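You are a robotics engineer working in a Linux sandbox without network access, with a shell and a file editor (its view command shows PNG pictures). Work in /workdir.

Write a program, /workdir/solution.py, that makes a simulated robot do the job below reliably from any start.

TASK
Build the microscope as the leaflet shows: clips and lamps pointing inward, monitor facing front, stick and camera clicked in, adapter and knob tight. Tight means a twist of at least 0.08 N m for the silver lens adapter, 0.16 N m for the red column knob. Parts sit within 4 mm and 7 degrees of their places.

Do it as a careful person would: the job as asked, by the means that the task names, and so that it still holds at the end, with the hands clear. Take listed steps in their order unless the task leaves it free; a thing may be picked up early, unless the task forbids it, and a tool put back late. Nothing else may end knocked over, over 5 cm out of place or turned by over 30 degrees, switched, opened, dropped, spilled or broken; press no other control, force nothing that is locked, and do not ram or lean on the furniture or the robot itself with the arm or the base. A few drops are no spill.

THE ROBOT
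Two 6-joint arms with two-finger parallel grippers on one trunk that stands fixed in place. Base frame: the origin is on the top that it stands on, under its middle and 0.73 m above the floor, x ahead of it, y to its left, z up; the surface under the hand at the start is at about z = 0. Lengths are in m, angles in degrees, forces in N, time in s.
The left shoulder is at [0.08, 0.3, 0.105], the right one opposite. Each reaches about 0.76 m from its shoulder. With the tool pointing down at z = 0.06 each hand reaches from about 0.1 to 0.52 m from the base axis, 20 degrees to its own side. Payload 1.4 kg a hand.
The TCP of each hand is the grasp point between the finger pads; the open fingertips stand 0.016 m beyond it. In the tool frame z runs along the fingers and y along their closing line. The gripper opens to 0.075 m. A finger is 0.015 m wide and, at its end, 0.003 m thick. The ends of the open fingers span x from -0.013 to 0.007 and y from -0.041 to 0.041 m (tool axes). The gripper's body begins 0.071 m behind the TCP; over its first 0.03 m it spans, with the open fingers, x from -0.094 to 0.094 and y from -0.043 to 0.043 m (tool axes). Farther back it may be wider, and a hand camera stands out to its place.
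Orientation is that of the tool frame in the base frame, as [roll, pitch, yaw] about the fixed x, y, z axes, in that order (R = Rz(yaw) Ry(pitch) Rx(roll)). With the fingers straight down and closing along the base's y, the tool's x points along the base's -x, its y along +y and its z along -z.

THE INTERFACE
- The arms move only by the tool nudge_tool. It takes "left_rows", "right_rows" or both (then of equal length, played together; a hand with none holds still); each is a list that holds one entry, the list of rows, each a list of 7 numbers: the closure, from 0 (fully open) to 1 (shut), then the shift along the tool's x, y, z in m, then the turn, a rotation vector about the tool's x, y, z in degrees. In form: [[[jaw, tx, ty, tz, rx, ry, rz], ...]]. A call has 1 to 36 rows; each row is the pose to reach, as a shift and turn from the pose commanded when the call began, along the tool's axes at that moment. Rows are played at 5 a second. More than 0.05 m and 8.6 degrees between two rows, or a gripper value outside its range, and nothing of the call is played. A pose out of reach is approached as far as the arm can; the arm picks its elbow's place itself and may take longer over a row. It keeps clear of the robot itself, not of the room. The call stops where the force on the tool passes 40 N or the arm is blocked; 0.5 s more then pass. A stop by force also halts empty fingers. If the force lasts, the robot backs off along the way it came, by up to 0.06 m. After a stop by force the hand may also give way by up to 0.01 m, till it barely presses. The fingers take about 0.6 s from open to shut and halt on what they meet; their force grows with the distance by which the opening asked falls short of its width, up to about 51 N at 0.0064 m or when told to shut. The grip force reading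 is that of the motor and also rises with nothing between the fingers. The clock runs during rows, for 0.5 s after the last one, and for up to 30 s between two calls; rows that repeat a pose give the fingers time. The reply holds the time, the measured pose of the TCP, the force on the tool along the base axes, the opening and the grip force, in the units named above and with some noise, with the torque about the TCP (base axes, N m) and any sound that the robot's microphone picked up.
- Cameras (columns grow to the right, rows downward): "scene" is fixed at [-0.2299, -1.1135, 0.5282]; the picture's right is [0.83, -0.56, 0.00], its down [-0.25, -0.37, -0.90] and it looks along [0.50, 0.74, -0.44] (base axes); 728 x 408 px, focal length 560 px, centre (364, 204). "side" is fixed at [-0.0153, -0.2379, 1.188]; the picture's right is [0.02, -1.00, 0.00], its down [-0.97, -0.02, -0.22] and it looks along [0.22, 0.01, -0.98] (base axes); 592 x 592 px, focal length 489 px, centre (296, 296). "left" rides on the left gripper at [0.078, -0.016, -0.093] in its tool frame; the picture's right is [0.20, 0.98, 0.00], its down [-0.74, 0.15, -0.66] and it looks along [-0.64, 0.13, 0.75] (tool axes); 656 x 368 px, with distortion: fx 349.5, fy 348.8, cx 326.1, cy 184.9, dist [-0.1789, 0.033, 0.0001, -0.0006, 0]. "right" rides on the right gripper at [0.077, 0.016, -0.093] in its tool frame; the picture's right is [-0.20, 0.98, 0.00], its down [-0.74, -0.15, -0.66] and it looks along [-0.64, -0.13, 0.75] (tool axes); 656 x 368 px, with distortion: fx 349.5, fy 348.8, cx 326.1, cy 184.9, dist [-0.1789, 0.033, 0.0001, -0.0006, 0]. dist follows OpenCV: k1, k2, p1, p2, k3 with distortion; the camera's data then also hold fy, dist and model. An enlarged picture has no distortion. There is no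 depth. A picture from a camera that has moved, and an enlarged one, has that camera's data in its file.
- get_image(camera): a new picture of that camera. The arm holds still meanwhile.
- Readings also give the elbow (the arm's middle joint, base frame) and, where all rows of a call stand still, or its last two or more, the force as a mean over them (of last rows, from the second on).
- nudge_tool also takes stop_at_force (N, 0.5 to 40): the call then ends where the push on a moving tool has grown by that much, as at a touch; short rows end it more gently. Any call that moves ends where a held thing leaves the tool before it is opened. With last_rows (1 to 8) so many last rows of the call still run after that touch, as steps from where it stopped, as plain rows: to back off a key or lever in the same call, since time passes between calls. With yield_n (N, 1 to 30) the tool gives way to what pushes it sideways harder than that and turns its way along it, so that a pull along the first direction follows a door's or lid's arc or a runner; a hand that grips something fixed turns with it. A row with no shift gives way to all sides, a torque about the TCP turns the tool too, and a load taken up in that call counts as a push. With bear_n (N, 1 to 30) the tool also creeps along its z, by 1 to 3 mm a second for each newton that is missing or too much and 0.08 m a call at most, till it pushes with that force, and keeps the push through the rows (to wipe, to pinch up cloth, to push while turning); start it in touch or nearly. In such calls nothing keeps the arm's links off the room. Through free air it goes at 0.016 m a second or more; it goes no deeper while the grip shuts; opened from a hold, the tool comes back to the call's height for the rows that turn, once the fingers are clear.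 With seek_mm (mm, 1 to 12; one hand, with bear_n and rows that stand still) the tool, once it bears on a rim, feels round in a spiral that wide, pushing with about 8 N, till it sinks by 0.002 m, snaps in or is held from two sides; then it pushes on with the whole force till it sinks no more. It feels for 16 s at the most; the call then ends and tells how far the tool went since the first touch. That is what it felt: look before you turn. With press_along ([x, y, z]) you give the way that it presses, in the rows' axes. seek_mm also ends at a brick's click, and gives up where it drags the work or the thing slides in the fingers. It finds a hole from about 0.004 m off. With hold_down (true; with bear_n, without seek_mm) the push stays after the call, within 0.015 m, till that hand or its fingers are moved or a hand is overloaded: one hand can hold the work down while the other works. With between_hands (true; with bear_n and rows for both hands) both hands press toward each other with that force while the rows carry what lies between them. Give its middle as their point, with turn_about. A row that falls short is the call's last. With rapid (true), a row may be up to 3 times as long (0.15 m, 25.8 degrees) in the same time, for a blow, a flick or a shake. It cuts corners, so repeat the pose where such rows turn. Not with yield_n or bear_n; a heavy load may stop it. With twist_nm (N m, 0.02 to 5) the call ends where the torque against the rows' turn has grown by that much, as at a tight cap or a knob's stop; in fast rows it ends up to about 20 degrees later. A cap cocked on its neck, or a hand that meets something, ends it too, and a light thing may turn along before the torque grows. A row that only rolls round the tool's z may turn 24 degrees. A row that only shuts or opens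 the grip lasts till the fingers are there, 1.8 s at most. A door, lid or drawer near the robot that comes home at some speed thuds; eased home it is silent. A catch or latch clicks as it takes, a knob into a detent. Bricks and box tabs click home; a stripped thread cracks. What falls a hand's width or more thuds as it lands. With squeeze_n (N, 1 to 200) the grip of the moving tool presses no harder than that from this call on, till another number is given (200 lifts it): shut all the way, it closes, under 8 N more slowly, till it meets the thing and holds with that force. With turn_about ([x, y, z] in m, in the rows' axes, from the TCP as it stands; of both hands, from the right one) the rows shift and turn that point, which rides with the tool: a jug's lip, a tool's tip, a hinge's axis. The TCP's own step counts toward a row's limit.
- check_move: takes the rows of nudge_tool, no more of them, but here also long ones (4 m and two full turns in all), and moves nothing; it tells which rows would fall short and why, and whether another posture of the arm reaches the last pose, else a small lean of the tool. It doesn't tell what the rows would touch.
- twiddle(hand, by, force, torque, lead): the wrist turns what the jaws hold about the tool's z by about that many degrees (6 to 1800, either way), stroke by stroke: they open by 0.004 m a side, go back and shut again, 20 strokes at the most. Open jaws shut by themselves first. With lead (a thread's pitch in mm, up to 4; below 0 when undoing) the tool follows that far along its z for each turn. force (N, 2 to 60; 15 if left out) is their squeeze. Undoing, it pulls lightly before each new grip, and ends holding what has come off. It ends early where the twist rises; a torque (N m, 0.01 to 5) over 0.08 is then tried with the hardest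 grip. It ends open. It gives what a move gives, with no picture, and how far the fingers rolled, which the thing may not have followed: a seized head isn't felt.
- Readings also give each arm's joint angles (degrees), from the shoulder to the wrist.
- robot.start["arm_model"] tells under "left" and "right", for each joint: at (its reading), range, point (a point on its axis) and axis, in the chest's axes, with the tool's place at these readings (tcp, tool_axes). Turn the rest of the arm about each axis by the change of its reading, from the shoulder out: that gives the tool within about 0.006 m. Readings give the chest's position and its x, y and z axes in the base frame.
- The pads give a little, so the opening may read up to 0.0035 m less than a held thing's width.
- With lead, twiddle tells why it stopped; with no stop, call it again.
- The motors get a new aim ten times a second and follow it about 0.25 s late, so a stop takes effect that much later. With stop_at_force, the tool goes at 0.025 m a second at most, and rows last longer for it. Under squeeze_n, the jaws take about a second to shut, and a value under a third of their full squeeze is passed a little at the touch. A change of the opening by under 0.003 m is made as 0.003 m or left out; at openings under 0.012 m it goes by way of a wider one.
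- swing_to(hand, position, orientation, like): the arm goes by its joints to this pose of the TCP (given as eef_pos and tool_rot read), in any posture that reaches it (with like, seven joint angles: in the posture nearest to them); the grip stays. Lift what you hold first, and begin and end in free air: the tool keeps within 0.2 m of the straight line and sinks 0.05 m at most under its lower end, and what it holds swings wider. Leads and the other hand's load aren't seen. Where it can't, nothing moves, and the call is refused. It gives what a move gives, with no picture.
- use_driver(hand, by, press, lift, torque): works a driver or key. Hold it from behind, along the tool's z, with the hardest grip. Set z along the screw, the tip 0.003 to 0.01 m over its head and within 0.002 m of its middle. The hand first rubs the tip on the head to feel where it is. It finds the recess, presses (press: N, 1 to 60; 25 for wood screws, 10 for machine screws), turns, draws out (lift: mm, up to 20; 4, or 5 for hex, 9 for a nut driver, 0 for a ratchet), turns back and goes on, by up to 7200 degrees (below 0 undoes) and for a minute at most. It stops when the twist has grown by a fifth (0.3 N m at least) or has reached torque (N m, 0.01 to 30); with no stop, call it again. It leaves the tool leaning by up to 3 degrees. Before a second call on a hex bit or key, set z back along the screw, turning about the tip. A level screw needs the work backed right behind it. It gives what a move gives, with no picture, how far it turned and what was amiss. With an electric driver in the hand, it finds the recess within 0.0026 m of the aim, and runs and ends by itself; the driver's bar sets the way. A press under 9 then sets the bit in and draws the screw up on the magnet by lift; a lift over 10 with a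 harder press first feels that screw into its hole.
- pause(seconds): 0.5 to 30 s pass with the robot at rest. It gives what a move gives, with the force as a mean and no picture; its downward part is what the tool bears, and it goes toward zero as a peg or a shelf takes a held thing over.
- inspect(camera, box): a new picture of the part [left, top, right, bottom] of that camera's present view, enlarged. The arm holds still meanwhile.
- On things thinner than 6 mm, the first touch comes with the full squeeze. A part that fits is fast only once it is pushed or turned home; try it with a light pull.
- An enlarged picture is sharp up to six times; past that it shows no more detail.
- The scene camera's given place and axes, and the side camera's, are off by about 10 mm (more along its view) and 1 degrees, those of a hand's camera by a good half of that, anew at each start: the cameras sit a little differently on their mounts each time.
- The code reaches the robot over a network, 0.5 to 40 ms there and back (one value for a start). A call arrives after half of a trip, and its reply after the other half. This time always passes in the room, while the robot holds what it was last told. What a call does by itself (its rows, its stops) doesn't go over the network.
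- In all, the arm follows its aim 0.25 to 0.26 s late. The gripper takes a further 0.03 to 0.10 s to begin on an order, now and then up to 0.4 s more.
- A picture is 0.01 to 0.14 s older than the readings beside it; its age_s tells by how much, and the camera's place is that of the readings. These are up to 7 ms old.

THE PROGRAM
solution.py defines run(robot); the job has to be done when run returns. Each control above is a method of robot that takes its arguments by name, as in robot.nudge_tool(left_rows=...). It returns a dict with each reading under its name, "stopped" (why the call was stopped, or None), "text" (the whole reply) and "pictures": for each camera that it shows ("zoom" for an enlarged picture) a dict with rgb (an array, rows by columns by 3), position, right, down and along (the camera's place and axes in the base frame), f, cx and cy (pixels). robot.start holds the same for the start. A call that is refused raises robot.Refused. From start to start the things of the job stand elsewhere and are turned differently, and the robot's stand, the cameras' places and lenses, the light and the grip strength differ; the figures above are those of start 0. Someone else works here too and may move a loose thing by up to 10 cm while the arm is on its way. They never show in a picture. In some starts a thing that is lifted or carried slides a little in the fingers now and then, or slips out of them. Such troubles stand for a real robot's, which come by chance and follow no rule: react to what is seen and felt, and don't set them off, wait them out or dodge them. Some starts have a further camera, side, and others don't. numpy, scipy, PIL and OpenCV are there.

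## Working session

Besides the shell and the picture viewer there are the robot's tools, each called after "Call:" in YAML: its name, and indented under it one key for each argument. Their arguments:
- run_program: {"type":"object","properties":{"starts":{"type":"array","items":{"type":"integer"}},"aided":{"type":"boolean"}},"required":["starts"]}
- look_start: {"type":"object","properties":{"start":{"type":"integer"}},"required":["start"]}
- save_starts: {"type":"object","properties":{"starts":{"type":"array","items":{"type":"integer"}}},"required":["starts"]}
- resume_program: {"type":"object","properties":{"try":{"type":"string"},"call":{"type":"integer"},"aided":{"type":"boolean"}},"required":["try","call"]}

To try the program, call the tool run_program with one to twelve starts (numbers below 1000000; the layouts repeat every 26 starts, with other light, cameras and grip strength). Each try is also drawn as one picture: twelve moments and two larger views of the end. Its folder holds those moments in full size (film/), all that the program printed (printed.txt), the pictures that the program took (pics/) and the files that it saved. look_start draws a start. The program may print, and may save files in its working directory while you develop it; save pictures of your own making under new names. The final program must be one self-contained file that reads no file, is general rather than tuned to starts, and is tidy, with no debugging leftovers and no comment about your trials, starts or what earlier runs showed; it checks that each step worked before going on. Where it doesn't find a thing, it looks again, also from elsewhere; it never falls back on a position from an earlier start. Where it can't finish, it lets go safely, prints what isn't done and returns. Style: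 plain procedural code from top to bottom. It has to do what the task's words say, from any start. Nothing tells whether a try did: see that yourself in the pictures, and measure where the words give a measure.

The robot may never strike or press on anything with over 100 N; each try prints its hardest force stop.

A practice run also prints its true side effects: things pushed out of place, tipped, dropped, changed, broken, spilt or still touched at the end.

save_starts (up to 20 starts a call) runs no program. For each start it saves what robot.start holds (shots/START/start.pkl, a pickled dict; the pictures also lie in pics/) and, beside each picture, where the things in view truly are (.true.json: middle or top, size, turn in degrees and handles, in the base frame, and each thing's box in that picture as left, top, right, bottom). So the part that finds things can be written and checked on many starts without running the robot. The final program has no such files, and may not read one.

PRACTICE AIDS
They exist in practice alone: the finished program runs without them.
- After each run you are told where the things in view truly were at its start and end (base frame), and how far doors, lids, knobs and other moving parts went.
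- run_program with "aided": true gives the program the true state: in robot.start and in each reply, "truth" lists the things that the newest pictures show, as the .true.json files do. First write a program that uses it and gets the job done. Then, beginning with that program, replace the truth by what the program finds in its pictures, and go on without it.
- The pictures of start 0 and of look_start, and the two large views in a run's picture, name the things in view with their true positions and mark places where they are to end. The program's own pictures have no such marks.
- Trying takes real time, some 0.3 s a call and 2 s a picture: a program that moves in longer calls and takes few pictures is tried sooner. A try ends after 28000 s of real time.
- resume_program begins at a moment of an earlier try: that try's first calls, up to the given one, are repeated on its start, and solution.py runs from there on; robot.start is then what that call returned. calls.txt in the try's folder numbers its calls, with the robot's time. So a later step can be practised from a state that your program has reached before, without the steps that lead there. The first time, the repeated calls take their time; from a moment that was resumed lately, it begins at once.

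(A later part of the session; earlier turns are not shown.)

```bash
cd /workdir; cat src/40_arm.py src/50_move.py
```

```text
# ---------------------------------------------------------------------------------------------------
# The arms: kinematics, the gap between read and true joints, and the room that they take up
# ---------------------------------------------------------------------------------------------------

SHOULDERS = {"left": np.array([0.06, 0.3, 0.105]), "right": np.array([0.06, -0.3, 0.105])}
AXES = np.array([(0, 0, 1), (0, 1, 0), (0, 1, 0), (0, 1, 0), (-1, 0, 0), (0, 0, -1)], float)
LINKS = np.array([(0, 0, 0), (0.02, 0, 0), (0, 0, 0.264), (0.245, 0, 0.06), (0, 0, -0.074), (0, 0, 0)])
FINGERS_DOWN = pose(turn=(0, np.pi, 0))
FLANGE = pose((-0.044, 0, -0.1662)) @ FINGERS_DOWN
LOWEST = DEG * np.array([-145, -85, -85, -175, -85, -115])
HIGHEST = DEG * np.array([145, 115, 82, -5, 85, 115])
MASSES = np.array([0, 1.4, 1.0, 0.45, 0.4, 0.75])
MASS_CENTRES = np.array([(0, 0, 0), (0, 0, 0.13), (0.12, 0, 0.05), (0, 0, -0.05), (0, 0, -0.01), (0, 0, -0.08)])
GIVE = DEG * np.array([0, 0.12, 0.05, 0.4, 0.5, 0.3])             # usual bend of each joint per N m
DEAD_BAND = DEG * np.array([0.17, 0.4, 0.38, 0.4, 0.3, 0.35])     # how far a joint trails its aim
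FULL_OPENING = 75.0


def frames(arm, joints):
    """The frames of the six links and of the tool."""
    T, out = pose(SHOULDERS[arm.hand]), []
    for i in range(6):
        T = T @ pose(LINKS[i], np.multiply.outer(joints[..., i], AXES[i]))
        out.append(T)
    return np.stack(out + [T @ FLANGE], -3)


def tool_pose(arm, joints):
    return frames(arm, joints)[..., 6, :, :]


def joints_for(arm, T):
    """The joints that give tool pose(s) T; NaN where they are out of reach."""
    x, y, z = T[..., :3, 0], T[..., :3, 1], T[..., :3, 2]
    wrist = T[..., :3, 3] - 0.1662 * z - 0.044 * x - SHOULDERS[arm.hand]
    waist = np.arctan2(wrist[..., 1], wrist[..., 0])
    c, s = np.cos(waist), np.sin(waist)
    swing = -np.arcsin(np.clip(z[..., 1] * c - z[..., 0] * s, -1, 1))
    pitch = np.arctan2(-z[..., 0] * c - z[..., 1] * s, -z[..., 2])
    ahead = np.stack([np.cos(pitch) * c, np.cos(pitch) * s, -np.sin(pitch)], -1)
    roll = np.arctan2((y * ahead).sum(-1), -(x * ahead).sum(-1))
    out = np.hypot(wrist[..., 0], wrist[..., 1]) - 0.02 + 0.074 * np.sin(pitch)
    up = wrist[..., 2] + 0.074 * np.cos(pitch)
    upper, fore, span = 0.264, np.hypot(0.245, 0.06), np.hypot(out, up)
    with np.errstate(invalid="ignore"):
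        shoulder = np.arctan2(out, up) - np.arccos((upper ** 2 + span ** 2 - fore ** 2) / (2 * upper * span))
        elbow = np.arccos((span ** 2 - upper ** 2 - fore ** 2) / (2 * upper * fore)) - np.arctan2(0.245, 0.06)
    return np.stack([waist, shoulder, elbow, pitch - shoulder - elbow, swing, roll], -1)


def gravity_torques(arm, joints):
    F = frames(arm, joints)[..., :6, :, :]
    centres = (F[..., :3, :3] @ MASS_CENTRES[..., None])[..., 0] + F[..., :3, 3]
    moments = np.flip(np.cumsum(np.flip(centres * MASSES[:, None], -2), -2), -2)
    levers = moments - np.cumsum(MASSES[::-1])[::-1, None] * F[..., :3, 3]
    return (np.cross(levers, -9.81 * UP) * (F[..., :3, :3] @ AXES[..., None])[..., 0]).sum(-1)


def true_joints(arm, read):
    return read + arm.offsets + arm.give * gravity_torques(arm, read)


def read_joints(arm, true):
    return true - arm.offsets - arm.give * gravity_torques(arm, true - arm.offsets)


def joint_room(arm, joints):
    """Angle left to the nearest joint limit; negative out of reach."""
    read = joints - arm.offsets
    return np.nan_to_num(np.minimum(read - LOWEST, HIGHEST - read), nan=-1).min(-1)


def finger_shape(opening):
    """Both fingers and the rail as the hand's camera sees them, in the tool frame."""
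    sections = [(15.6, 5.65, -7.3, 0, 2.87), (-11.5, 5.9, -29.6, 0.77, 7.55), (-47.5, 6, -62.2, 3.05, 22.4),
                (-70, 6, -96, 3.05, 24)]
    solids = [block(-94, 7, -43, 43, -90, -68, edges="")]
    for side in (1, -1):
        rims = [MM * np.array([(x, side * (opening / 2 + y), z) for x, y in
                               ((front, inner), (front, outer), (back, outer), (back, inner))])
                for z, front, back, inner, outer in sections]
        for a, b, edges in zip(rims, rims[1:], ([(1, 5), (3, 7), (0, 1), (0, 3)], [(1, 5), (3, 7)], [])):
            c = np.vstack([a, b])
            solids.append(solid(c, [(c[i], c[j]) for i, j in edges]))
    return shape(*solids, step=1 * MM)


def arm_balls(hand, opening):
    """Balls (link, x, y, z, radius) that wrap an arm, all but the last 5 mm of its fingers."""
    balls = [(1, 0, 0, z, 44) for z in (130, 175, 220, 264)] + [(2, x, 0, 60, 40) for x in range(35, 246, 35)]
    balls += [(3, 0, 0, 0, 46), (3, 62, 0, -20, 38), (3, 66, 0, -74, 50), (4, 0, 0, 8, 40)]
    balls += [(6, -44, 0, z, 36) for z in (-100, -120, -140, -160)] + [(6, -82, 0, -100, 24)]
    balls += [(6, x, y, -80, 16) for x in (-86, -65, -44, -23, -3) for y in (-32, -11, 11, 32)]
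    side = 1 if hand == "right" else -1
    balls += [(6, -15 + 96 * t, side * 17 * t, -120 + 20 * t, 12) for t in np.linspace(0.15, 0.85, 6)]
    balls += [(6, 81, side * 17, -100, 24)]
    for z, back, inner, outer in ((9.5, -12, 0, 4), (2, -19, 0.3, 5.2), (-6, -25, 0.6, 6.6), (-15, -33, 1, 9),
                                  (-25, -42, 1.6, 13), (-36, -53, 2.3, 18), (-48, -72, 3, 22.5), (-61, -96, 3, 24)):
        r = (outer - inner) / 2
        for x in np.linspace(6 - r, back + r, 2 + int((6 - back) / (8 + r))):
            balls += [(6, x, way * (opening / 2 + inner + r), z, r) for way in (1, -1)]
    return np.array(balls) * [1, MM, MM, MM, MM]


def placed_balls(arm, joints, opening, load=None):
    """Centres and radii of the balls round an arm, and round its load, at each row of joints."""
    balls = arm_balls(arm.hand, opening)
    if load:
        S = shape_of(load[0])
        skin = apply(load[1], np.vstack([S.corners[::2], S.points[::8], S.inside[::3]]))
        balls = np.vstack([balls, np.c_[np.full(len(skin), 6), skin, np.zeros(len(skin))]])
    F = frames(arm, joints)
    centres = [apply(F[..., link, :, :], balls[balls[:, 0] == link, 1:4]) for link in range(7)]
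    return np.concatenate(centres, -2), balls[:, 4]


def clearance(arm, joints, opening, places, load=None, enough=0.02):
    """Free distance round the arm at each row of joints, up to enough."""
    centres, radii = placed_balls(arm, joints, opening, load)
    free = np.full(centres.shape[:-1], enough)
    sizes = np.broadcast_to(radii, free.shape)
    reach = radii.max() + enough
    for name, T in places.items():
        box = apply(T, shape_of(name).corners)
        near = ((centres > box.min(0) - reach) & (centres < box.max(0) + reach)).all(-1)
        if near.any():
            free[near] = np.minimum(free[near], distances(apply(inv(T), centres[near]), shape_of(name)) - sizes[near])
    other = arm.job.arms["left" if arm.hand == "right" else "right"]
    low, high = centres.reshape(-1, 3).min(0) - 2.5 * reach, centres.reshape(-1, 3).max(0) + 2.5 * reach
    for centre, radius in zip(*placed_balls(other, other.joints, other.opening)):
        if radius > 0.009 and (centre > low).all() and (centre < high).all():
            free = np.minimum(free, np.linalg.norm(centres - centre, axis=-1) - radius - radii - 0.03)
    for upper_arm in range(3):
        gaps = np.linalg.norm(centres[..., 15:, :] - centres[..., upper_arm, None, :], axis=-1)
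        free[..., 15:] = np.minimum(free[..., 15:], gaps - radii[upper_arm] - radii[15:])
    return free.min(-1)


# ---------------------------------------------------------------------------------------------------
# Moving
# ---------------------------------------------------------------------------------------------------

def read_pose(reply, hand):
    turn = Rotation.from_euler("xyz", reply[hand + "_tool_rot"], degrees=True)
    return pose(reply[hand + "_eef_pos"], turn.as_rotvec())


def take_readings(job, reply):
    for arm in job.arms.values():
        arm.read = joints_for(arm, read_pose(reply, arm.hand))
        arm.joints = true_joints(arm, arm.read)
        arm.opening = reply[arm.hand + "_opening"] / MM


def tool(arm):
    return tool_pose(arm, arm.joints)


def play(arm, path, **options):
    """Plays rows of true joints. Each joint's aim is led by its dead band in the way that it moves."""
    for first in range(0, len(path), 36):
        lead, last, aims = np.clip(arm.lead, -DEAD_BAND, DEAD_BAND), arm.read, []
        for joints in read_joints(arm, np.array(path[first:first + 36])):
            lead, last = np.clip(lead + 4 * (joints - last), -DEAD_BAND, DEAD_BAND), joints
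            aims.append(joints + lead)
        steps = to_vector(inv(tool_pose(arm, arm.read + arm.lead)) @ tool_pose(arm, np.array(aims)))
        rows = [[1 - arm.jaw / FULL_OPENING, *step[:3], *step[3:] / DEG] for step in steps]
        reply = arm.job.robot.nudge_tool(**{arm.hand + "_rows": [np.array(rows).tolist()]}, **options)
        take_readings(arm.job, reply)
        guided = reply["stopped"] or "bear_n" in options
        arm.lead = np.zeros(6) if guided else np.clip(aims[-1] - arm.read, -1.5 * DEAD_BAND, 1.5 * DEAD_BAND)
        if reply["stopped"]:
            break
    return reply


def set_jaw(arm, opening, **options):
    """Moves the fingers alone."""
    if opening == arm.jaw and not options:
        return
    arm.jaw = float(np.clip(opening, 0, FULL_OPENING))
    row = [1 - arm.jaw / FULL_OPENING, 0, 0, 0, 0, 0, 0]
    take_readings(arm.job, arm.job.robot.nudge_tool(**{arm.hand + "_rows": [[row] * 3]}, **options))


def joint_line(arm, start, goal, step=0.03):
    """Rows from start to goal, straight in the joints."""
    T = tool_pose(arm, np.linspace(start, goal, 9))
    moves = to_vector(inv(T[:-1]) @ T[1:])
    longest = max(np.linalg.norm(moves[:, :3], axis=1).max() / step, np.linalg.norm(moves[:, 3:], axis=1).max() / (3.5 * step))
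    return np.linspace(start, goal, 2 + int(8 * longest))[1:]


def straight_line(arm, goal, step=0.01):
    """Rows that take the tool straight to a pose."""
    start = tool(arm)
    move = to_vector(inv(start) @ goal)
    count = 1 + int(max(np.linalg.norm(move[:3]) / step, np.linalg.norm(move[3:]) / (5 * step)))
    path = joints_for(arm, start @ from_vector(np.linspace(0 * move, move, count + 1)[1:]))
    if joint_room(arm, path).min() < -3 * DEG:
        raise Trouble("the arm cannot reach that far")
    return path


def glide(arm, goal, step=0.01, within=None):
    """Goes straight to a pose and, given a tolerance in mm, corrects until the tool is that near."""
    for _ in range(7 if within else 1):
        if play(arm, straight_line(arm, goal, step))["stopped"]:
            raise Trouble("the hand met something")
        miss = to_vector(inv(tool(arm)) @ goal)
        if within and np.linalg.norm(miss * [1, 1, 1, 0.06, 0.06, 0.06]) < within * MM:
            break


def obstacles(arm):
    return {name: T for name, T in arm.job.places.items() if not (arm.load and name == arm.load[0])}


def route(arm, goal):
    """Corners of a free way to the goal's joints, found by growing a tree from either end."""
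    places, rng = obstacles(arm), arm.job.rng
    ends = np.array([arm.joints, goal])
    at_ends = clearance(arm, ends, arm.opening, places, arm.load)

    def free(a, b):
        path = joint_line(arm, a, b, 0.012)
        from_ends = np.linalg.norm(path[:, None] - ends, axis=-1)
        wanted = np.minimum(0.015, (at_ends - 1.5 * MM + 0.03 * from_ends).min(1))
        return (clearance(arm, path, arm.opening, places, arm.load) > wanted).all()

    if free(*ends):
        return [goal]
    trees = [[[end]] for end in ends]
    for trial in range(600):
        mine, theirs = trees[trial % 2], trees[1 - trial % 2]
        branch = mine[rng.integers(len(mine))]
        pull = rng.uniform() * (ends[1 - trial % 2] - branch[-1]) * rng.integers(2)
        corner = branch[-1] + pull + rng.uniform(0.1, 0.6) * (rng.normal(size=6) * 0.6 - [0, 0.5, 0.5, 0, 0, 0])
        corner = np.clip(corner, LOWEST + arm.offsets + 3 * DEG, HIGHEST + arm.offsets - 3 * DEG)
        if swing_is_safe(arm, corner) and free(branch[-1], corner):
            mine.append(branch + [corner])
            for other in sorted(theirs, key=lambda b: np.linalg.norm(b[-1] - corner))[:2]:
                if free(corner, other[-1]):
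                    way = (mine[-1] + other[::-1])[::1 if trial % 2 == 0 else -1]
                    for i in range(len(way) - 2, 0, -1):
                        if free(way[i - 1], way[i + 1]):
                            del way[i]
                    return way[1:]
    raise Trouble("no free way was found")


def swing_is_safe(arm, joints):
    """Whether the wrist is well ahead of the waist's axis, where a tool pose names one posture only."""
    wrist = frames(arm, joints)[..., 4, :3, 3] - SHOULDERS[arm.hand]
    return wrist[..., 0] * np.cos(joints[..., 0]) + wrist[..., 1] * np.sin(joints[..., 0]) > 0.07


def travel(arm, goal):
    corners = [arm.joints] + route(arm, goal)
    path = np.vstack([joint_line(arm, a, b) for a, b in zip(corners, corners[1:])] + [goal])
    if play(arm, path)["stopped"]:
        raise Trouble("the arm met something on its way")


def rise(arm, height=0.3):
    """Straight up, leaning the tool outward no more than the wrist needs."""
    T, path = tool(arm), []
    lean = pose(turn=0.01 * np.array([np.sin(arm.joints[0]), -np.cos(arm.joints[0]), 0]))[:3, :3]
    while T[2, 3] < height:
        T = raised(T, 0.015)
        for _ in range(12):
            if not joints_for(arm, T)[3] < -8 * DEG:
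                T[:3, :3] = lean @ T[:3, :3]
        path.append(joints_for(arm, T))
    if path:
        play(arm, path)
```

```bash
cd /workdir; cat src/60_sight.py
```

```text
# ---------------------------------------------------------------------------------------------------
# Fitting shapes to pictures. Here poses and points are in the camera's frame.
# ---------------------------------------------------------------------------------------------------

def project(pic, points):
    return points[..., :2] / np.maximum(points[..., 2:], 1e-3) * pic.f + pic.centre


def ray_span(planes, eye, rays, grow):
    """Where each ray enters and leaves a convex solid."""
    slope = rays @ planes[:, :3].T
    t = (grow - planes[:, 3] - planes[:, :3] @ eye) / np.where(np.abs(slope) < 1e-12, 1e-12, slope)
    return np.where(slope <= -1e-12, t, 0).max(1), np.where(slope > -1e-12, t, 1).min(1)


def hidden(points, things):
    """Which points lie behind any of the things, each a shape, its pose and a margin."""
    out = np.zeros(len(points), bool)
    for S, T, grow in things:
        eye, rays = inv(T)[:3, 3], points @ T[:3, :3]
        for s in S.solids:
            enter, leave = ray_span(s.planes, eye, rays, grow)
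            hit = leave > enter
            for hole in s.holes if hit.any() else ():
                first, last = ray_span(hole.planes, eye, rays, 0.2 * MM)
                hit &= (first > enter) | (last < leave)
            out |= hit
    return out


def outline(S, eye):
    """A shape's edge points and their directions, with the flanks of its drums as seen from the eye."""
    points, ways = [S.points], [S.ways]
    for frame, ((r0, z0), (r1, z1)) in S.flanks:
        x, y, z = apply(inv(frame), [eye])[0]
        ratio = (r0 + (r1 - r0) * (z - z0) / (z1 - z0)) / np.hypot(x, y)
        for angle in np.arctan2(y, x) + np.arccos(ratio) * np.array([1, -1]) if abs(ratio) < 1 else ():
            a, b = apply(frame, [(r * np.cos(angle), r * np.sin(angle), h) for r, h in ((r0, z0), (r1, z1))])
            n = max(3, int(abs(z1 - z0) / S.step))
            points.append(np.linspace(a, b, n + 2)[1:-1])
            ways.append(np.tile((b - a) / np.linalg.norm(b - a), (n, 1)))
    return np.vstack(points), np.vstack(ways)


def in_frame(pic, points, border=4):
    pixels = project(pic, points)
    return (points[..., 2] > 0.01) & (pixels > border).all(-1) & (pixels < pic.size - 1 - border).all(-1)


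def visible_edges(pic, S, T, others):
    """The edge points that should show, in the shape's frame, and their normals in the picture."""
    points, ways = outline(S, inv(T)[:3, 3])
    C, D = apply(T, points), ways @ T[:3, :3].T
    along = D[:, :2] - C[:, :2] * D[:, 2:] / np.maximum(C[:, 2:], 1e-3)
    length = np.linalg.norm(along, axis=1)
    keep = np.flatnonzero(in_frame(pic, C) & (length > 0.15))
    keep = keep[~hidden(C[keep], [(S, T, -0.15 * MM), *others])]
    return points[keep], np.c_[-along[keep, 1], along[keep, 0]] / length[keep, None]


def nearest_edges(pic, pixels, normals, reach):
    """For each point the distance along its normal to the likeliest edge, and that edge's strength."""
    steps = np.arange(-reach - 2, reach + 3)
    line = pixels[:, None] + steps[:, None] * normals[:, None]
    grids = [(line + k * normals[:, None, ::-1] * [1, -1]).astype(np.float32) for k in range(-2, 3)]
    colour = np.mean([cv2.remap(pic.soft, g, None, cv2.INTER_LINEAR, borderMode=cv2.BORDER_REPLICATE) for g in grids], 0)
    slope = np.sqrt(((colour[:, 2:] - colour[:, :-2]) ** 2).mean(2))
    a, b, c = slope[:, :-2], slope[:, 1:-1], slope[:, 2:]
    offsets = steps[2:-2] + np.clip(0.5 * (a - c) / np.minimum(a - 2 * b + c, -1e-6), -0.5, 0.5)
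    contrast = b / (2 + 0.05 * colour[:, 2:-2].mean(2))
    strength = np.where((b >= a) & (b > c) & (contrast > 0.6), contrast ** 2 / (contrast ** 2 + 4), 0)
    best = np.arange(len(pixels)), (strength * np.exp(-2 * (offsets / reach) ** 2)).argmax(1)
    return offsets[best], strength[best]


def edge_slopes(pic, T, points, normals):
    """How far each edge moves in the picture for a small change of the pose."""
    C = apply(T, points)
    g = np.c_[normals, -(normals * C[:, :2]).sum(1) / C[:, 2]] * pic.f / C[:, 2:] @ T[:3, :3]
    return np.c_[g, np.cross(points, g)]


def refine(pic, S, T, guess, cover, others, reaches=(8, 5, 3, 2)):
    """Pulls a pose onto the nearest edges. Gives the pose, the share of edges met and the information gained."""
    prior = inv(cover)
    for reach in reaches:
        points, normals = visible_edges(pic, S, T, others)
        if len(points) < 12:
            return T, 0.0, np.zeros((6, 6))
        pixels = project(pic, apply(T, points))
        offsets, strength = nearest_edges(pic, pixels, normals, reach)
        for scale in reach * np.array([0.5, 0.25, 0.25]):
            error = offsets + ((pixels - project(pic, apply(T, points))) * normals).sum(1)
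            weight = strength / (1 + (error / scale) ** 2) ** 2 / reach ** 2
            J = edge_slopes(pic, T, points, normals)
            info = J.T @ (J * weight[:, None])
            T = T @ from_vector(np.linalg.solve(info + prior, J.T @ (weight * error) - prior @ to_vector(inv(guess) @ T)))
    return T, float(np.mean(strength * np.exp(-0.5 * error ** 2))), info


def edge_maps(pic, width):
    """For each of 12 directions, how strong an edge lies within that many pixels."""
    if width not in pic.maps:
        if width == 0:
            gx, gy = (cv2.Sobel(pic.soft, -1, dx, 1 - dx, scale=0.25) for dx in (1, 0))
            xx, xy, yy = (cv2.blur(m.mean(2), (3, 3)) for m in (gx * gx, gx * gy, gy * gy))
            power = (xx + yy) / (2 + 0.05 * pic.soft.mean(2)) ** 2
            ways = [(float(np.cos(a)), float(np.sin(a))) for a in np.arange(12) * np.pi / 12]
            pic.maps[0] = np.array([((xx * c * c + 2 * xy * c * s + yy * s * s) / (xx + yy + 1e-6)) ** 6 for c, s in ways])
            pic.maps[0] *= power / (power + 4)
        else:
            box = np.ones((width + 1, width + 1))
            pic.maps[width] = np.array([cv2.blur(cv2.dilate(m, box), box.shape) for m in edge_maps(pic, 0)])
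    return pic.maps[width]


def colour_map(pic, colour):
    """How well each pixel suits a colour, judged against the table's. Anything but table earns half marks."""
    if colour not in pic.maps:
        ratio = np.log((pic.soft + 4) / (pic.table + 4)).astype(np.float32)
        light, red, blue = ratio.mean(2), ratio[..., 0] - ratio[..., 1], ratio[..., 2] - ratio[..., 1]
        table = np.hypot(red, blue) < 0.07
        light -= np.median(light[table]) if table.mean() > 0.05 else 0
        thing = np.max([(red + blue - 0.14) / 0.035, (np.abs(red - blue) - 0.3) / 0.06, (-1.2 - light) / 0.15], 0)
        grey = [thing, (0.5 - red) / 0.1, (0.45 - np.abs(blue - red)) / 0.1]
        tests = {"any": [thing], "grey": grey, "dark": grey + [(-0.3 - light) / 0.15], "pale": grey + [(light + 0.45) / 0.15],
                 "blue": [(blue - red - 0.45) / 0.12], "red": [(red - 0.75) / 0.12, (blue + 0.15) / 0.1],
                 "wood": [(red - 0.35) / 0.07, (-0.1 - blue) / 0.07]}[colour]
        pic.maps[colour] = 0.5 + 0.25 * (np.tanh(thing / 2) + np.tanh(np.min(tests, 0) / 2))
    return pic.maps[colour]


def sample(pic, image, points, *layer):
    x, y = np.moveaxis(np.clip(project(pic, points) + 0.5, 0, pic.size - 1).astype(int), -1, 0)
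    return image[(*layer, y, x)]


def colour_match(pic, S, poses):
    """The share of a shape's inside that is seen in its colour, at each pose."""
    total = sum(sample(pic, colour_map(pic, c), apply(poses, S.inside[S.colours == c])).sum(-1) for c in set(S.colours))
    return total / max(1, len(S.inside))


def fit(pic, S, guess, cover, others, rng):
    """Searches the poses that the covariance allows, narrowing down on the best, and refines those."""
    points, normals = visible_edges(pic, S, guess, others)
    if len(points) < 12:
        return guess, 0.0, np.zeros((6, 6))
    some = rng.permutation(len(points))[:160]
    points, normals = points[some], normals[some]
    ways = np.round(np.arctan2(normals[:, 1], normals[:, 0]) * 12 / np.pi).astype(int) % 12
    root, best = np.linalg.cholesky(cover), np.zeros((1, 6))
    for width, scale, count, keep in ((8, 1.2, 2500, 60), (4, 0.3, 1500, 30), (2, 0.1, 1000, 200)):
        tried = best[rng.integers(len(best), size=count)] + scale * rng.normal(size=(count, 6))
        tried[0] = 0
        poses = guess @ from_vector(tried @ root.T)
        merit = sample(pic, edge_maps(pic, width), apply(poses, points), ways).mean(1)
        merit = merit + 0.25 * colour_match(pic, S, poses) - 0.002 * (tried ** 2).sum(1)
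        best = tried[np.argsort(-merit)[:keep]]
    results = []
    while len(best) and len(results) < 3:
        results.append(refine(pic, S, guess @ from_vector(root @ best[0]), guess, cover, others))
        best = best[np.linalg.norm(best - best[0], axis=1) > 1]
    return max(results, key=lambda r: r[1] + 0.25 * colour_match(pic, S, r[0]))
```

```bash
cd /workdir; cat src/70_look.py; cat dev/dbg.py dev/o5.py dev/fake.py solution.py
```

```text
# ---------------------------------------------------------------------------------------------------
# Looking: pictures, calibration and the search for the parts
# ---------------------------------------------------------------------------------------------------

def picture_pose(picture):
    axes = np.array([picture["right"], picture["down"], picture["along"]]).T
    return pose(picture["position"], Rotation.from_matrix(axes).as_rotvec())


def camera_pose(arm, joints):
    return tool_pose(arm, joints) @ arm.mount


def photograph(arm, points):
    """An enlarged picture from the hand's camera that takes in the points."""
    lens = arm.lens
    size = np.array(lens["rgb"].shape[1::-1])
    C = apply(inv(camera_pose(arm, arm.joints)), points)
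    xy = np.clip(C[:, :2] / np.maximum(C[:, 2:], 0.02), -1.2, 1.2)
    r2 = (xy ** 2).sum(1, keepdims=True)
    pixels = xy * (1 + lens["dist"][0] * r2 + lens["dist"][1] * r2 ** 2) * lens["f"] + (lens["cx"], lens["cy"])
    low, high = np.clip(pixels.min(0) - 10, 0, size), np.clip(pixels.max(0) + 10, 0, size)
    half = np.maximum((high - low) / 2, size / 10)
    middle = np.clip((low + high) / 2, half, size - half)
    box = np.r_[middle - half, middle + half].round().astype(int).tolist()
    zoom = arm.job.robot.inspect(camera=arm.hand, box=box)["pictures"]["zoom"]
    read = joints_for(arm, picture_pose(zoom) @ inv(arm.stated_mount))
    return SimpleNamespace(soft=cv2.GaussianBlur(np.asarray(zoom["rgb"], np.float32), (0, 0), 0.7), f=zoom["f"],
                           centre=np.array([zoom["cx"], zoom["cy"]]) - 0.5, size=np.array(zoom["rgb"].shape[1::-1]),
                           arm=arm, read=read, pose=camera_pose(arm, true_joints(arm, read)), table=arm.table,
                           fingers=finger_shape(arm.opening), robot=robot_balls(arm.job), maps={})


def robot_balls(job):
    return np.vstack([np.column_stack(placed_balls(arm, arm.joints, arm.opening)) for arm in job.arms.values()])


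def open_view(pic):
    """Where the picture shows something other than the robot."""
    if "open" not in pic.maps:
        mask = np.ones(pic.size[::-1], np.float32)
        centres = apply(inv(pic.pose), pic.robot[:, :3])
        for centre, radius in zip(centres, pic.robot[:, 3] + 2 * MM):
            if centre[2] > 2.5 * radius and np.abs(centre[:2]).max() < 1.5 * centre[2]:
                cv2.circle(mask, project(pic, centre).astype(int).tolist(), int(radius * pic.f / centre[2]), 0, -1)
        pic.maps["open"] = mask
    return pic.maps["open"]


def occluders(pic, name, T):
    """The fingers and the known things that may stand between the camera and a thing at T."""
    places = dict(pic.arm.job.places)
    if pic.arm.load:
        places[pic.arm.load[0]] = pic.pose @ inv(pic.arm.mount) @ pic.arm.load[1]
    target = project(pic, apply(inv(pic.pose) @ T, shape_of(name).corners))
    things = [(pic.fingers, inv(pic.arm.mount), 0.7 * MM)]
    for other, place in places.items():
        S, seen = shape_of(other), inv(pic.pose) @ place
        pixels = project(pic, apply(seen, S.corners))
        if other != name and len(S.points) and (pixels.min(0) < target.max(0)).all() and (pixels.max(0) > target.min(0)).all():
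            things.append((S, seen, 0.7 * MM))
    return things


def measure(pic, name, guess, cover):
    """The pose of a thing near a guess, the share of its edges met, and the information gained."""
    T, score, info = fit(pic, shape_of(name), inv(pic.pose) @ guess, cover, occluders(pic, name, guess), pic.arm.job.rng)
    return pic.pose @ T, score, info


def viewpoints(arm, target, near, far):
    """Safe joints from which the camera sees a point from above, clear of the fingers and of the arm."""
    low, high = (0, 0.1, 0, near, 10 * DEG, -0.3), (2 * np.pi, 58 * DEG, 2 * np.pi, far, 16 * DEG, 0.3)
    around, slant, roll, distance, up, aside = arm.job.rng.uniform(low, high, (12000, 6)).T
    camera = (pose(target, np.outer(around, UP)) @ pose(turn=np.outer(slant, (0, 1, 0)))
              @ pose(np.outer(distance, UP), np.outer(roll, UP)) @ FINGERS_DOWN @ pose(turn=np.c_[-up, aside, 0 * up]))
    joints = joints_for(arm, camera @ inv(arm.mount))
    joints = joints[joint_room(arm, joints) > 5 * DEG]
    joints = joints[swing_is_safe(arm, joints)][:700]
    if len(joints):
        joints = joints[clearance(arm, joints, arm.opening, obstacles(arm), arm.load) > 0.019]
        centres, radii = placed_balls(arm, joints, arm.opening)
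        sight = np.linspace(camera_pose(arm, joints)[:, :3, 3], target, 12, axis=1)[:, 2:]
        gaps = np.linalg.norm(centres[:, None, :15] - sight[:, :, None], axis=-1) - radii[:15]
        joints = joints[gaps.min((1, 2)) > 0.03]
    return joints


def park(arm):
    goal = DEG * np.array([70 if arm.hand == "left" else -70, -22, 8, -48, 0, 0])
    if np.abs(arm.joints - goal).max() > 5 * DEG:
        travel(arm, goal)


def make_room(arm):
    """Parks the other arm."""
    for other in arm.job.arms.values():
        if other is not arm:
            park(other)


def views_of(job, target, half, count):
    """Wide pictures of a square of the table, from different sides."""
    by_reach = sorted(job.arms.values(), key=lambda a: abs(np.linalg.norm(target - SHOULDERS[a.hand]) - 0.33))
    for arm, far in zip(by_reach * 2, (0.48, 0.48, 0.7, 0.7)):
        make_room(arm)
        options = viewpoints(arm, target, 0.3, far)
        if len(options) > 5:
            break
    else:
        return []
    set_jaw(arm, 0)
    ways = camera_pose(arm, options)[:, :3, 3] - target
    ways /= np.linalg.norm(ways, axis=1, keepdims=True)
    merit, pics = ways[:, 2].copy(), []
    for _ in range(count):
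        best = np.argmax(merit - 0.05 * np.abs(options - arm.joints).max(1))
        travel(arm, options[best])
        pics.append(photograph(arm, target + half * np.array([(1, 1, 0), (1, -1, 0), (-1, 1, 0), (-1, -1, 0)])))
        merit -= np.maximum(0, 0.6 - np.linalg.norm(ways - ways[best], axis=1))
    return pics


def find_mount(arm):
    """Finds how the camera really sits, from its own view of the fingers, and the table's colour in it."""
    for target in ((0.35, 0.1, 0), (0.3, 0.0, 0), (0.4, 0.2, 0)):
        target = np.array(target) * (1, np.sign(SHOULDERS[arm.hand][1]), 1)
        options = viewpoints(arm, target, 0.35, 0.55)
        travel(arm, options[np.abs(options - arm.joints).max(1).argmin()])
        set_jaw(arm, 60)
        pic = photograph(arm, apply(camera_pose(arm, arm.joints), [(-0.8, -0.55, 1), (0.8, 0.5, 1)]))
        T, score, _ = fit(pic, pic.fingers, inv(arm.stated_mount), spread(6, 0.4), [], arm.job.rng)
        colours = np.log(pic.soft[::4, ::4].reshape(-1, 3) + 4)
        colours = colours[colours.mean(1) > np.percentile(colours.mean(1), 35)]
        green = colours @ (-0.5, 1, -0.5)
        arm.table = np.exp(np.median(colours[green > np.percentile(green, 60)], 0)) - 4
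        if score > 0.55:
            arm.mount = arm.seen_mount = inv(T)
            return
    raise Trouble(f"the {arm.hand} camera does not see its fingers")


def calibrate(job):
    """Fits the joints' offsets and give, the cameras' mounts and the base's place to all views of the base."""
    sizes = np.r_[DEG * np.array([0.6, 1.2, 1.5, 3, 3, 3, 0, 0.1, 0.1, 0.3, 0.4, 0.3]), [0.7 * MM] * 3, [0.25 * DEG] * 3]
    start = job.places["base"]

    def misfit(x):
        job.places["base"], out = start @ at(20 * x[0], 20 * x[1], 0, 2 * x[2]), [0.01 * x[:3], x[3:]]
        for arm, v in zip(job.arms.values(), x[3:].reshape(2, -1) * sizes):
            arm.offsets, arm.give, arm.mount = v[:6], GIVE + v[6:12], from_vector(v[12:]) @ arm.seen_mount
            if arm.sightings:
                read, seen, weight = map(np.array, zip(*arm.sightings))
                error = to_vector(inv(camera_pose(arm, true_joints(arm, read)) @ seen) @ job.places["base"])
                out.append((weight @ error[..., None]).ravel())
        return np.concatenate(out)

    job.calibration = least_squares(misfit, np.r_[0, 0, 0, job.calibration[3:]], loss="soft_l1", f_scale=2, max_nfev=12).x
    misfit(job.calibration)
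    for arm in job.arms.values():
        arm.joints = true_joints(arm, arm.read)


def note_sighting(pic, T, info):
    seen = inv(pic.pose) @ T
    cover = 4 * inv(info + inv(spread(30, 10))) + spread(0.3, 0.12, inv(seen) @ inv(pic.arm.mount)) + spread(0.3, 0.05)
    pic.arm.sightings.append((pic.read, seen, np.linalg.cholesky(inv(cover)).T))
    calibrate(pic.arm.job)


def likely_poses(pics, S, middle, half, yaws, rest=np.eye(4)):
    """The best places on the table for a shape, by its colours in all pictures and by other colours around it."""
    cell, pad = 3 * MM, 50
    xs, ys = (m + cell * np.arange(-int(h / cell) - pad, int(h / cell) + pad) for m, h in zip(middle, half))
    layers = {}

    def layer(colour, level):
        if (colour, level) not in layers:
            grid = np.stack(np.broadcast_arrays(xs[:, None], ys, 0.012 * level + 0.003), -1).astype(np.float32)
            total, weight = 0, 0.2
            for pic in pics:
                key = (level, *middle, *half)
                if key not in pic.maps:
                    pic.maps[key] = project(pic, apply(inv(pic.pose), grid)).astype(np.float32)
                seen = cv2.remap(open_view(pic), pic.maps[key], None, cv2.INTER_NEAREST)
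                total = total + seen * cv2.remap(colour_map(pic, colour), pic.maps[key], None, cv2.INTER_LINEAR)
                weight = weight + seen
            layers[colour, level] = total / weight
        return layers[colour, level]

    corners, inside = apply(rest, S.corners), apply(rest, S.inside)
    angles = np.arange(24) * np.pi / 12
    ways = np.c_[np.cos(angles), np.sin(angles), 0 * angles]
    body = inside.mean(0) * (1, 1, 0)
    halo = body + ways * (((corners - body) @ ways.T).max(0) + 4 * MM)[:, None]
    probes = [(inside, S.colours, 1 / len(inside)), (halo, ["any"] * len(halo), -1 / len(halo))]
    merit = np.zeros((len(yaws), len(xs) - 2 * pad, len(ys) - 2 * pad), np.float32)
    for plane, yaw in zip(merit, yaws):
        for points, colours, weight in probes:
            for (x, y, z), colour in zip(apply(at(yaw=yaw), points), colours):
                i, j = np.clip([pad + round(x / cell), pad + round(y / cell)], 0, 2 * pad)
                plane += weight * layer(colour, int(max(z, 0) / 0.012))[i:i + plane.shape[0], j:j + plane.shape[1]]
    found = []
    while len(found) < 40 and merit.max() > 0.15:
        k, i, j = np.unravel_index(merit.argmax(), merit.shape)
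        found.append((pose((xs[i + pad], ys[j + pad], 0), yaws[k] * DEG * UP) @ rest, float(merit[k, i, j])))
        alike = np.abs((np.array(yaws) - yaws[k] + 180) % 360 - 180) < 100
        merit[alike, max(0, i - 6):i + 7, max(0, j - 6):j + 7] = -1
    return found


def find_base(job):
    """Looks along the table until the base is seen, then calibrates each arm on it from many postures."""
    for x, y in ((0.3, -0.22), (0.3, 0.05), (0.3, 0.25), (0.3, -0.4), (0.3, -0.1)) * 2:
        for pic in views_of(job, np.array([x, y, 0]), 0.22, 1):
            guesses = likely_poses([pic], SHAPES["base"], (x, y), (0.12, 0.2), range(-20, 21, 5))[:2]
            fits = [measure(pic, "base", T, spread((8, 8, 12), (2.5, 2.5, 4))) for T, _ in guesses]
            T, score, info = max(fits, key=lambda f: f[1], default=(None, 0, None))
            if score > 0.45:
                job.places["base"] = pose(T[:3, 3] * (1, 1, 0), to_vector(T)[5] * UP)
                note_sighting(pic, T, info)
        if "base" in job.places:
            break
    else:
        raise Trouble("the base was not found")
    del job.places["anything"]
    for arm in (pic.arm, *[other for other in job.arms.values() if other is not pic.arm]):
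        make_room(arm)
        set_jaw(arm, 0)
        base = job.places["surroundings"] = job.places["loose parts"] = job.places["base"]
        options = viewpoints(arm, apply(base, [(0.01, 0, 0.04)])[0], 0.24, 0.44)
        apart = np.minimum(np.linalg.norm(options - arm.joints, axis=1), 1)
        for count in range(min(14, len(options))):
            best = np.argmax(apart - 0.25 * np.abs(options - arm.joints).max(1))
            distance = np.linalg.norm(options - options[best], axis=1)
            apart = distance if count == 0 else np.minimum(apart, distance)
            travel(arm, options[best])
            base, doubt = job.places["base"], max(0.25, 0.7 ** len(arm.sightings))
            pic = photograph(arm, apply(base, 1.1 * SHAPES["base"].corners))
            T, score, info = measure(pic, "base", base, spread(14 * doubt, 3 * doubt, inv(base) @ pic.pose))
            if score > 0.45:
                note_sighting(pic, T, info)
        if len(arm.sightings) < 6:
            raise Trouble(f"the {arm.hand} arm could not be calibrated")
    job.places["surroundings"] = job.places["loose parts"] = job.places["base"]


def overlaps(job, name, T):
    """Whether a thing at T would stand in something that is known."""
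    inside = apply(T, shape_of(name).inside)
    return any(distances(apply(inv(place), inside), shape_of(other)).min() < -3 * MM for other, place in job.places.items()
               if other not in (name, "loose parts", "surroundings", *CONTENTS.get(name, ())))


def confirm(pics, name, guess):
    """Fits a thing in the three pictures that show it best; gives its mean pose and the mean share of edges met."""
    S = shape_of(name)
    shown = []
    for pic in pics:
        points = apply(inv(pic.pose) @ guess, S.corners)
        share = np.mean(in_frame(pic, points) * sample(pic, open_view(pic), points))
        shown.append(share ** 4 * pic.f / abs(points[:, 2].mean()) if share > 0.6 else 0)
    fits = [measure(pics[i], name, guess, spread((3, 3, 2), (0.7, 0.7, 6))) for i in np.argsort(shown)[-3:] if shown[i]]
    if not fits:
        return guess, 0.0
    scores = np.array([score for _, score, _ in fits]) + 1e-3
    change = np.average([to_vector(inv(guess) @ T) for T, _, _ in fits], 0, scores ** 4)
    return guess @ from_vector(change), scores.mean()


def spot(job, pics, name, middle, half):
    """Looks for a loose thing in pictures of a part of the table, and notes its place. Tells whether it was found."""
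    turn = LOOSE[name]
    yaws = to_vector(job.places["base"])[5] / DEG + (np.arange(-turn / 2, turn / 2, 7.5) if turn else np.zeros(1))
    guesses = [(T, merit) for T, merit in likely_poses(pics, shape_of(name), middle, half, yaws) if not overlaps(job, name, T)]
    fits = [(*confirm(pics, name, T), merit) for T, merit in guesses[:5] if merit > guesses[0][1] - 0.25]
    T, score, merit = max(fits, key=lambda f: f[1] + 0.5 * f[2], default=(None, 0, 0))
    job.note = [(round(f[1], 2), round(f[2], 2)) for f in fits]
    if score < 0.3:
        return False
    job.places[name] = T
    for part, place in CONTENTS.get(name, {}).items():
        if part not in job.fitted:
            job.places[part] = T @ place
    return True


def survey(job):
    """Finds all loose things on the table round the base."""
    base, pics = job.places["base"], []
    for shift in (0, 0.04, -0.04):
        for y, x in ((0.34, -0.07), (0.34, 0.16), (0.15, 0.16), (0.15, -0.07), (-0.22, -0.07), (-0.22, 0.16),
                     (-0.44, 0.16), (-0.44, -0.07)):
            pics += views_of(job, apply(base, [(x + shift, y + shift, 0)])[0], 0.135, 2)
        for name in LOOSE:
            if name not in job.places:
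                spot(job, pics, name, base[:2, 3] + (0.04, -0.06), (0.28, 0.5))
        if all(name in job.places for name in LOOSE):
            del job.places["loose parts"]
            return
    raise Trouble("not found: " + ", ".join(name for name in LOOSE if name not in job.places))


def begin(robot):
    job = SimpleNamespace(robot=robot, rng=np.random.default_rng(0), arms={}, calibration=np.zeros(39), fitted=[],
                          places={"fixtures": np.eye(4), "anything": np.eye(4)})
    for hand in SHOULDERS:
        lens = robot.start["pictures"][hand]
        mount = inv(read_pose(robot.start, hand)) @ picture_pose(lens)
        job.arms[hand] = SimpleNamespace(job=job, hand=hand, lens=lens, stated_mount=mount, seen_mount=mount, mount=mount,
                                         offsets=np.zeros(6), give=GIVE, sightings=[], table=np.full(3, 128.0),
                                         lead=np.zeros(6), jaw=FULL_OPENING, load=None)
    take_readings(job, robot.start)
    return job


"""dev helpers: logging hooks, drawing, state save/restore"""
import os; os.environ.setdefault('OPENBLAS_NUM_THREADS','1'); os.environ.setdefault('OMP_NUM_THREADS','1')
import sys,time,pickle,copy,traceback
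sys.path.insert(0,'/workdir/dev')
import micro as m
from micro import *
from mont import mont
np.set_printoptions(precision=3,suppress=True,linewidth=170)
cv2.setNumThreads(1)
def vec(T): return (to_vector(T)*[1000,1000,1000,1/DEG,1/DEG,1/DEG]).round(2)
def draw(pic,items,scale=1.0,text=''):
    im=np.clip(pic.soft[...,::-1],0,255).astype(np.uint8); g=np.log(0.5)/np.log(max(0.1,min(0.5,im.mean()/255))); im=(255*(im/255.)**g).astype(np.uint8)
    im=cv2.resize(im,None,fx=scale,fy=scale,interpolation=cv2.INTER_CUBIC)
    for S,T,others,col in items:
        P,n=visible_edges(pic,S,T,others)
        for x,y in (project(pic,apply(T,P))+0.5)*scale-0.5: cv2.circle(im,(int(x*8),int(y*8)),7,col,-1,cv2.LINE_AA,3)
    cv2.putText(im,text,(4,im.shape[0]-8),0,0.55,(255,0,255),2)
    return im
class Spy:
    def __init__(s,robot,n=0): s._r=robot; s.n=n; s.start=robot.start; s.Refused=robot.Refused; s.last=robot.start; s.truth=robot.start.get('truth'); s.spent=0; s.log=[]; s.zoom=None
    def __getattr__(s,k):
        f=getattr(s._r,k)
        def g(**kw):
            t=time.time(); r=f(**kw); s.spent+=time.time()-t; s.n+=1; s.last=r
            if r.get('truth'): s.truth=r['truth']
            if 'zoom' in (r.get('pictures') or {}): s.zoom=r['pictures']['zoom']
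            s.log.append((s.n,k,kw,{a:b for a,b in r.items() if a not in('pictures','arm_model')}))
            extra=[l for l in r.get('text','').split('\n') if l and not l.startswith(('time_s','left_','right_','chest','left joints allow','right joints allow')) and k!='inspect']
            if r.get('stopped') or extra: print(f'   [{s.n}] {k}',r.get('stopped'),extra)
            return r
        return g
def save(job,name):
    r=job.robot; job.robot=None; pickle.dump((job,r.n),open(name+'.pkl','wb')); job.robot=r; print(f'[{r.n}] saved {name}')
def load(robot,path):
    job,n=pickle.load(open(path,'rb')); job.robot=Spy(robot,n); return job
def slim(pic):
    p=copy.copy(pic); p.maps={}; p.soft=pic.soft.round().astype(np.uint8); p.hand=pic.arm.hand; p.arm=None; return p
PICS=[]; T0=time.time(); OUT=sys.stdout
def tolog(): sys.stdout=open('log.txt','w',buffering=1)
def say(*a): print(*a); print(*a,file=OUT)
def revive(run,state='surveyed'):
    job,n=pickle.load(open(f'/workdir/runs/{run}/{state}.pkl','rb')); P=pickle.load(open(f'/workdir/runs/{run}/pics.pkl','rb'))
    for p in P: p.soft=p.soft.astype(np.float32); p.arm=job.arms[p.hand]
    return job,P

def hook(pictures=True):
    os.makedirs('fits',exist_ok=True)
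    fit0,photo0,measure0=m.fit,m.photograph,m.measure
    def photo(arm,points):
        pic=photo0(arm,points); pic.n=arm.job.robot.n; pic.truth=arm.job.robot.truth; pic.load=arm.load; pic.places=dict(arm.job.places); pic.mount=arm.mount; PICS.append(slim(pic)); return pic
    def meas(pic,name,guess,cover):
        T,score,info=measure0(pic,name,guess,cover); d=vec(inv(guess)@T)
        if not getattr(m,'QUIET',False):
            print(f'   [{pic.n}] {pic.arm.hand[0]} {name} {score:.2f} d={d.round(1)}')
            if pictures:
                o=occluders(pic,name,T); cv2.imwrite(f'fits/{pic.n:04d}_{name.replace(" ","_")}.jpg',draw(pic,[(shape_of(name),inv(pic.pose)@T,o,(0,255,255))],1,f'{pic.n} {name} {score:.2f}'))
        return T,score,info
    m.photograph,m.measure=photo,meas
def finish(job):
    pickle.dump(PICS,open('pics.pkl','wb')); pickle.dump(job.robot.log,open('log.pkl','wb'))
    say('real s',round(time.time()-T0),'in calls',round(job.robot.spent))
TRUE={'plate':('blue stage plate',0,(0,0,-5)),'clip':('stage clip',0,(-11.4,0,-7)),'long sleeve':('long column sleeve',0,(0,0,-39)),'short sleeve':('short column sleeve',0,(0,0,-23)),
 'focus arm':('focus arm',90,(49.7,0,-14)),'bracket':('grey monitor bracket',0,(-64.5,0,-11)),'lamp':('spot lamp',0,(-10.5,0,-33)),'stick':('red memory stick',90,(0,0,-13)),
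 'lens':('zoom lens',0,(0,0,-46)),'adapter':('silver lens adapter',0,(0,0,-12)),'camera':('blue camera',0,(0,0,-21)),'knob':('red column knob',0,(0,0,-9)),'monitor':('small monitor',90,(0,0,-40))}
def true_pose(truth,name,near):
    k=name.removeprefix('left ').removeprefix('right ')
    if k not in TRUE or not truth: return None
    n,dy,off=TRUE[k]; c=[pose(t['centre'],(t['yaw']+dy)*DEG*UP)@at(*off) for t in truth if t['name']==n]
    return min(c,key=lambda T:np.linalg.norm(T[:3,3]-near[:3,3]),default=None)
def versus(truth,name,T):
    W=true_pose(truth,name,T)
    if W is None: return ''
    k=name.removeprefix('left ').removeprefix('right '); sym=dict(plate=180,stick=180).get(k,LOOSE.get(name,360)); d=vec(pose(T[:3,3]-W[:3,3])@pose(turn=to_vector(T@inv(W))[3:]))
    yaw=(np.degrees(np.arctan2(T[1,0],T[0,0])-np.arctan2(W[1,0],W[0,0]))+sym/2)%sym-sym/2 if sym else 0
    return f'err={d[:3].round(1)} tilt={np.degrees(T[:2,2]).round(1)} yaw={yaw:.1f}'
def all_truth(P):
    out={}
    for p in P:
        for t in p.truth or []: out[(t['name'],round(t['centre'][0],2),round(t['centre'][1],2))]=t
    return list(out.values())
from dbg import *
import json,glob
for run in sys.argv[1:]:
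    job,P=revive(run); job.fitted=[]; t=time.time(); n=pickle.load(open(f'/workdir/runs/{run}/calibrated.pkl','rb'))[1]
    pics=[p for p in P if p.n>n][:16]; s=int(run.split('start')[1])%26; truth=[]
    for f in glob.glob(f'/workdir/shots/{s}/pics/*.true.json'):
        T=json.load(open(f)); truth+=T if isinstance(T,list) else T['things']
    truth=all_truth(P)+truth
    for name in LOOSE: job.places.pop(name,None)
    for name in LOOSE:
        ok=spot(job,pics,name,job.places['base'][:2,3]+(0.04,-0.06),(0.28,0.5))
        print(f'{name:13s}',ok,versus(truth,name,job.places[name]) if ok else '',np.array(job.note).tolist())
        for k in CONTENTS.get(name,()): print('    ',k,versus(truth,k,job.places[k]))
    print(time.time()-t)
from dbg import *
class Fake:
    Refused=Exception
    def __init__(s,n):
        s.start=pickle.load(open(f'/workdir/shots/{n}/start.pkl','rb')); s.r=dict(s.start)
    def nudge_tool(s,**kw):
        for h in SHOULDERS:
            if h+'_rows' in kw:
                rows=np.array(kw[h+'_rows'][0]); T=pose(rows[:,1:4],rows[:,4:]*DEG); D=to_vector(inv(np.concatenate([[np.eye(4)],T[:-1]]))@T)
                assert len(rows)<=36 and np.linalg.norm(D[:,:3],axis=1).max()<0.05 and np.linalg.norm(D[:,3:],axis=1).max()<8.6*DEG,D
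                T=read_pose(s.r,h)@T[-1]; s.r[h+'_eef_pos']=T[:3,3]; s.r[h+'_tool_rot']=Rotation.from_matrix(T[:3,:3]).as_euler('xyz',degrees=True); s.r[h+'_opening']=0.075*(1-rows[-1,0])
        return dict(s.r,text='')
if __name__=='__main__':
  for n in (0,1,5,20):
    job=begin(Spy(Fake(n))); t=time.time()
    for arm in job.arms.values(): rise(arm)
    for arm in job.arms.values():
        make_room(arm); o=viewpoints(arm,np.array([0.35,0.1*np.sign(SHOULDERS[arm.hand][1]),0]),0.35,0.55); travel(arm,o[0]); print(len(o),time.time()-t)
    for y in (-0.25,0.1,-0.08):
        arm=nearer_arm(job,np.array([0.28,y,0])); print(arm.hand,len(viewpoints(arm,np.array([0.28,y,0]),0.3,0.48)))
    del job.places['anything']; job.places['base']=job.places['surroundings']=job.places['loose parts']=at(260,-310)
    for arm in job.arms.values():
        make_room(arm); o=viewpoints(arm,np.array([0.27,-0.31,0.04]),0.24,0.44); print(arm.hand,len(o),o.std(0)/DEG,time.time()-t)
        for q in o[:5]: travel(arm,q)
    print(time.time()-t,job.robot.n)
import sys; sys.path.insert(0,'/workdir/dev')
from dbg import *
def run(robot):
    hook(); job=begin(Spy(robot))
    try:
        for arm in job.arms.values(): rise(arm)
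        for arm in job.arms.values():
            make_room(arm); find_mount(arm); print(arm.hand,'mount',vec(inv(arm.stated_mount)@arm.mount),arm.table)
        find_base(job); print('base',vec(job.places['base']))
        for arm in job.arms.values():
            read,seen,w=map(np.array,zip(*arm.sightings)); e=vec(inv(camera_pose(arm,true_joints(arm,read))@seen)@job.places['base'])
            print(arm.hand,len(read),'offs',arm.offsets/DEG,'give',arm.give/DEG,'mount',vec(arm.mount@inv(arm.seen_mount)),'res',np.median(abs(e),0))
        save(job,'calibrated')
        for y in (0.34,0.15,-0.22,-0.44):
            for x in (-0.07,0.16):
                views_of(job,apply(job.places['base'],[(x,y,0)])[0],0.135,2)
        save(job,'surveyed')
    except Exception: traceback.print_exc(file=sys.stdout)
    finish(job)
```

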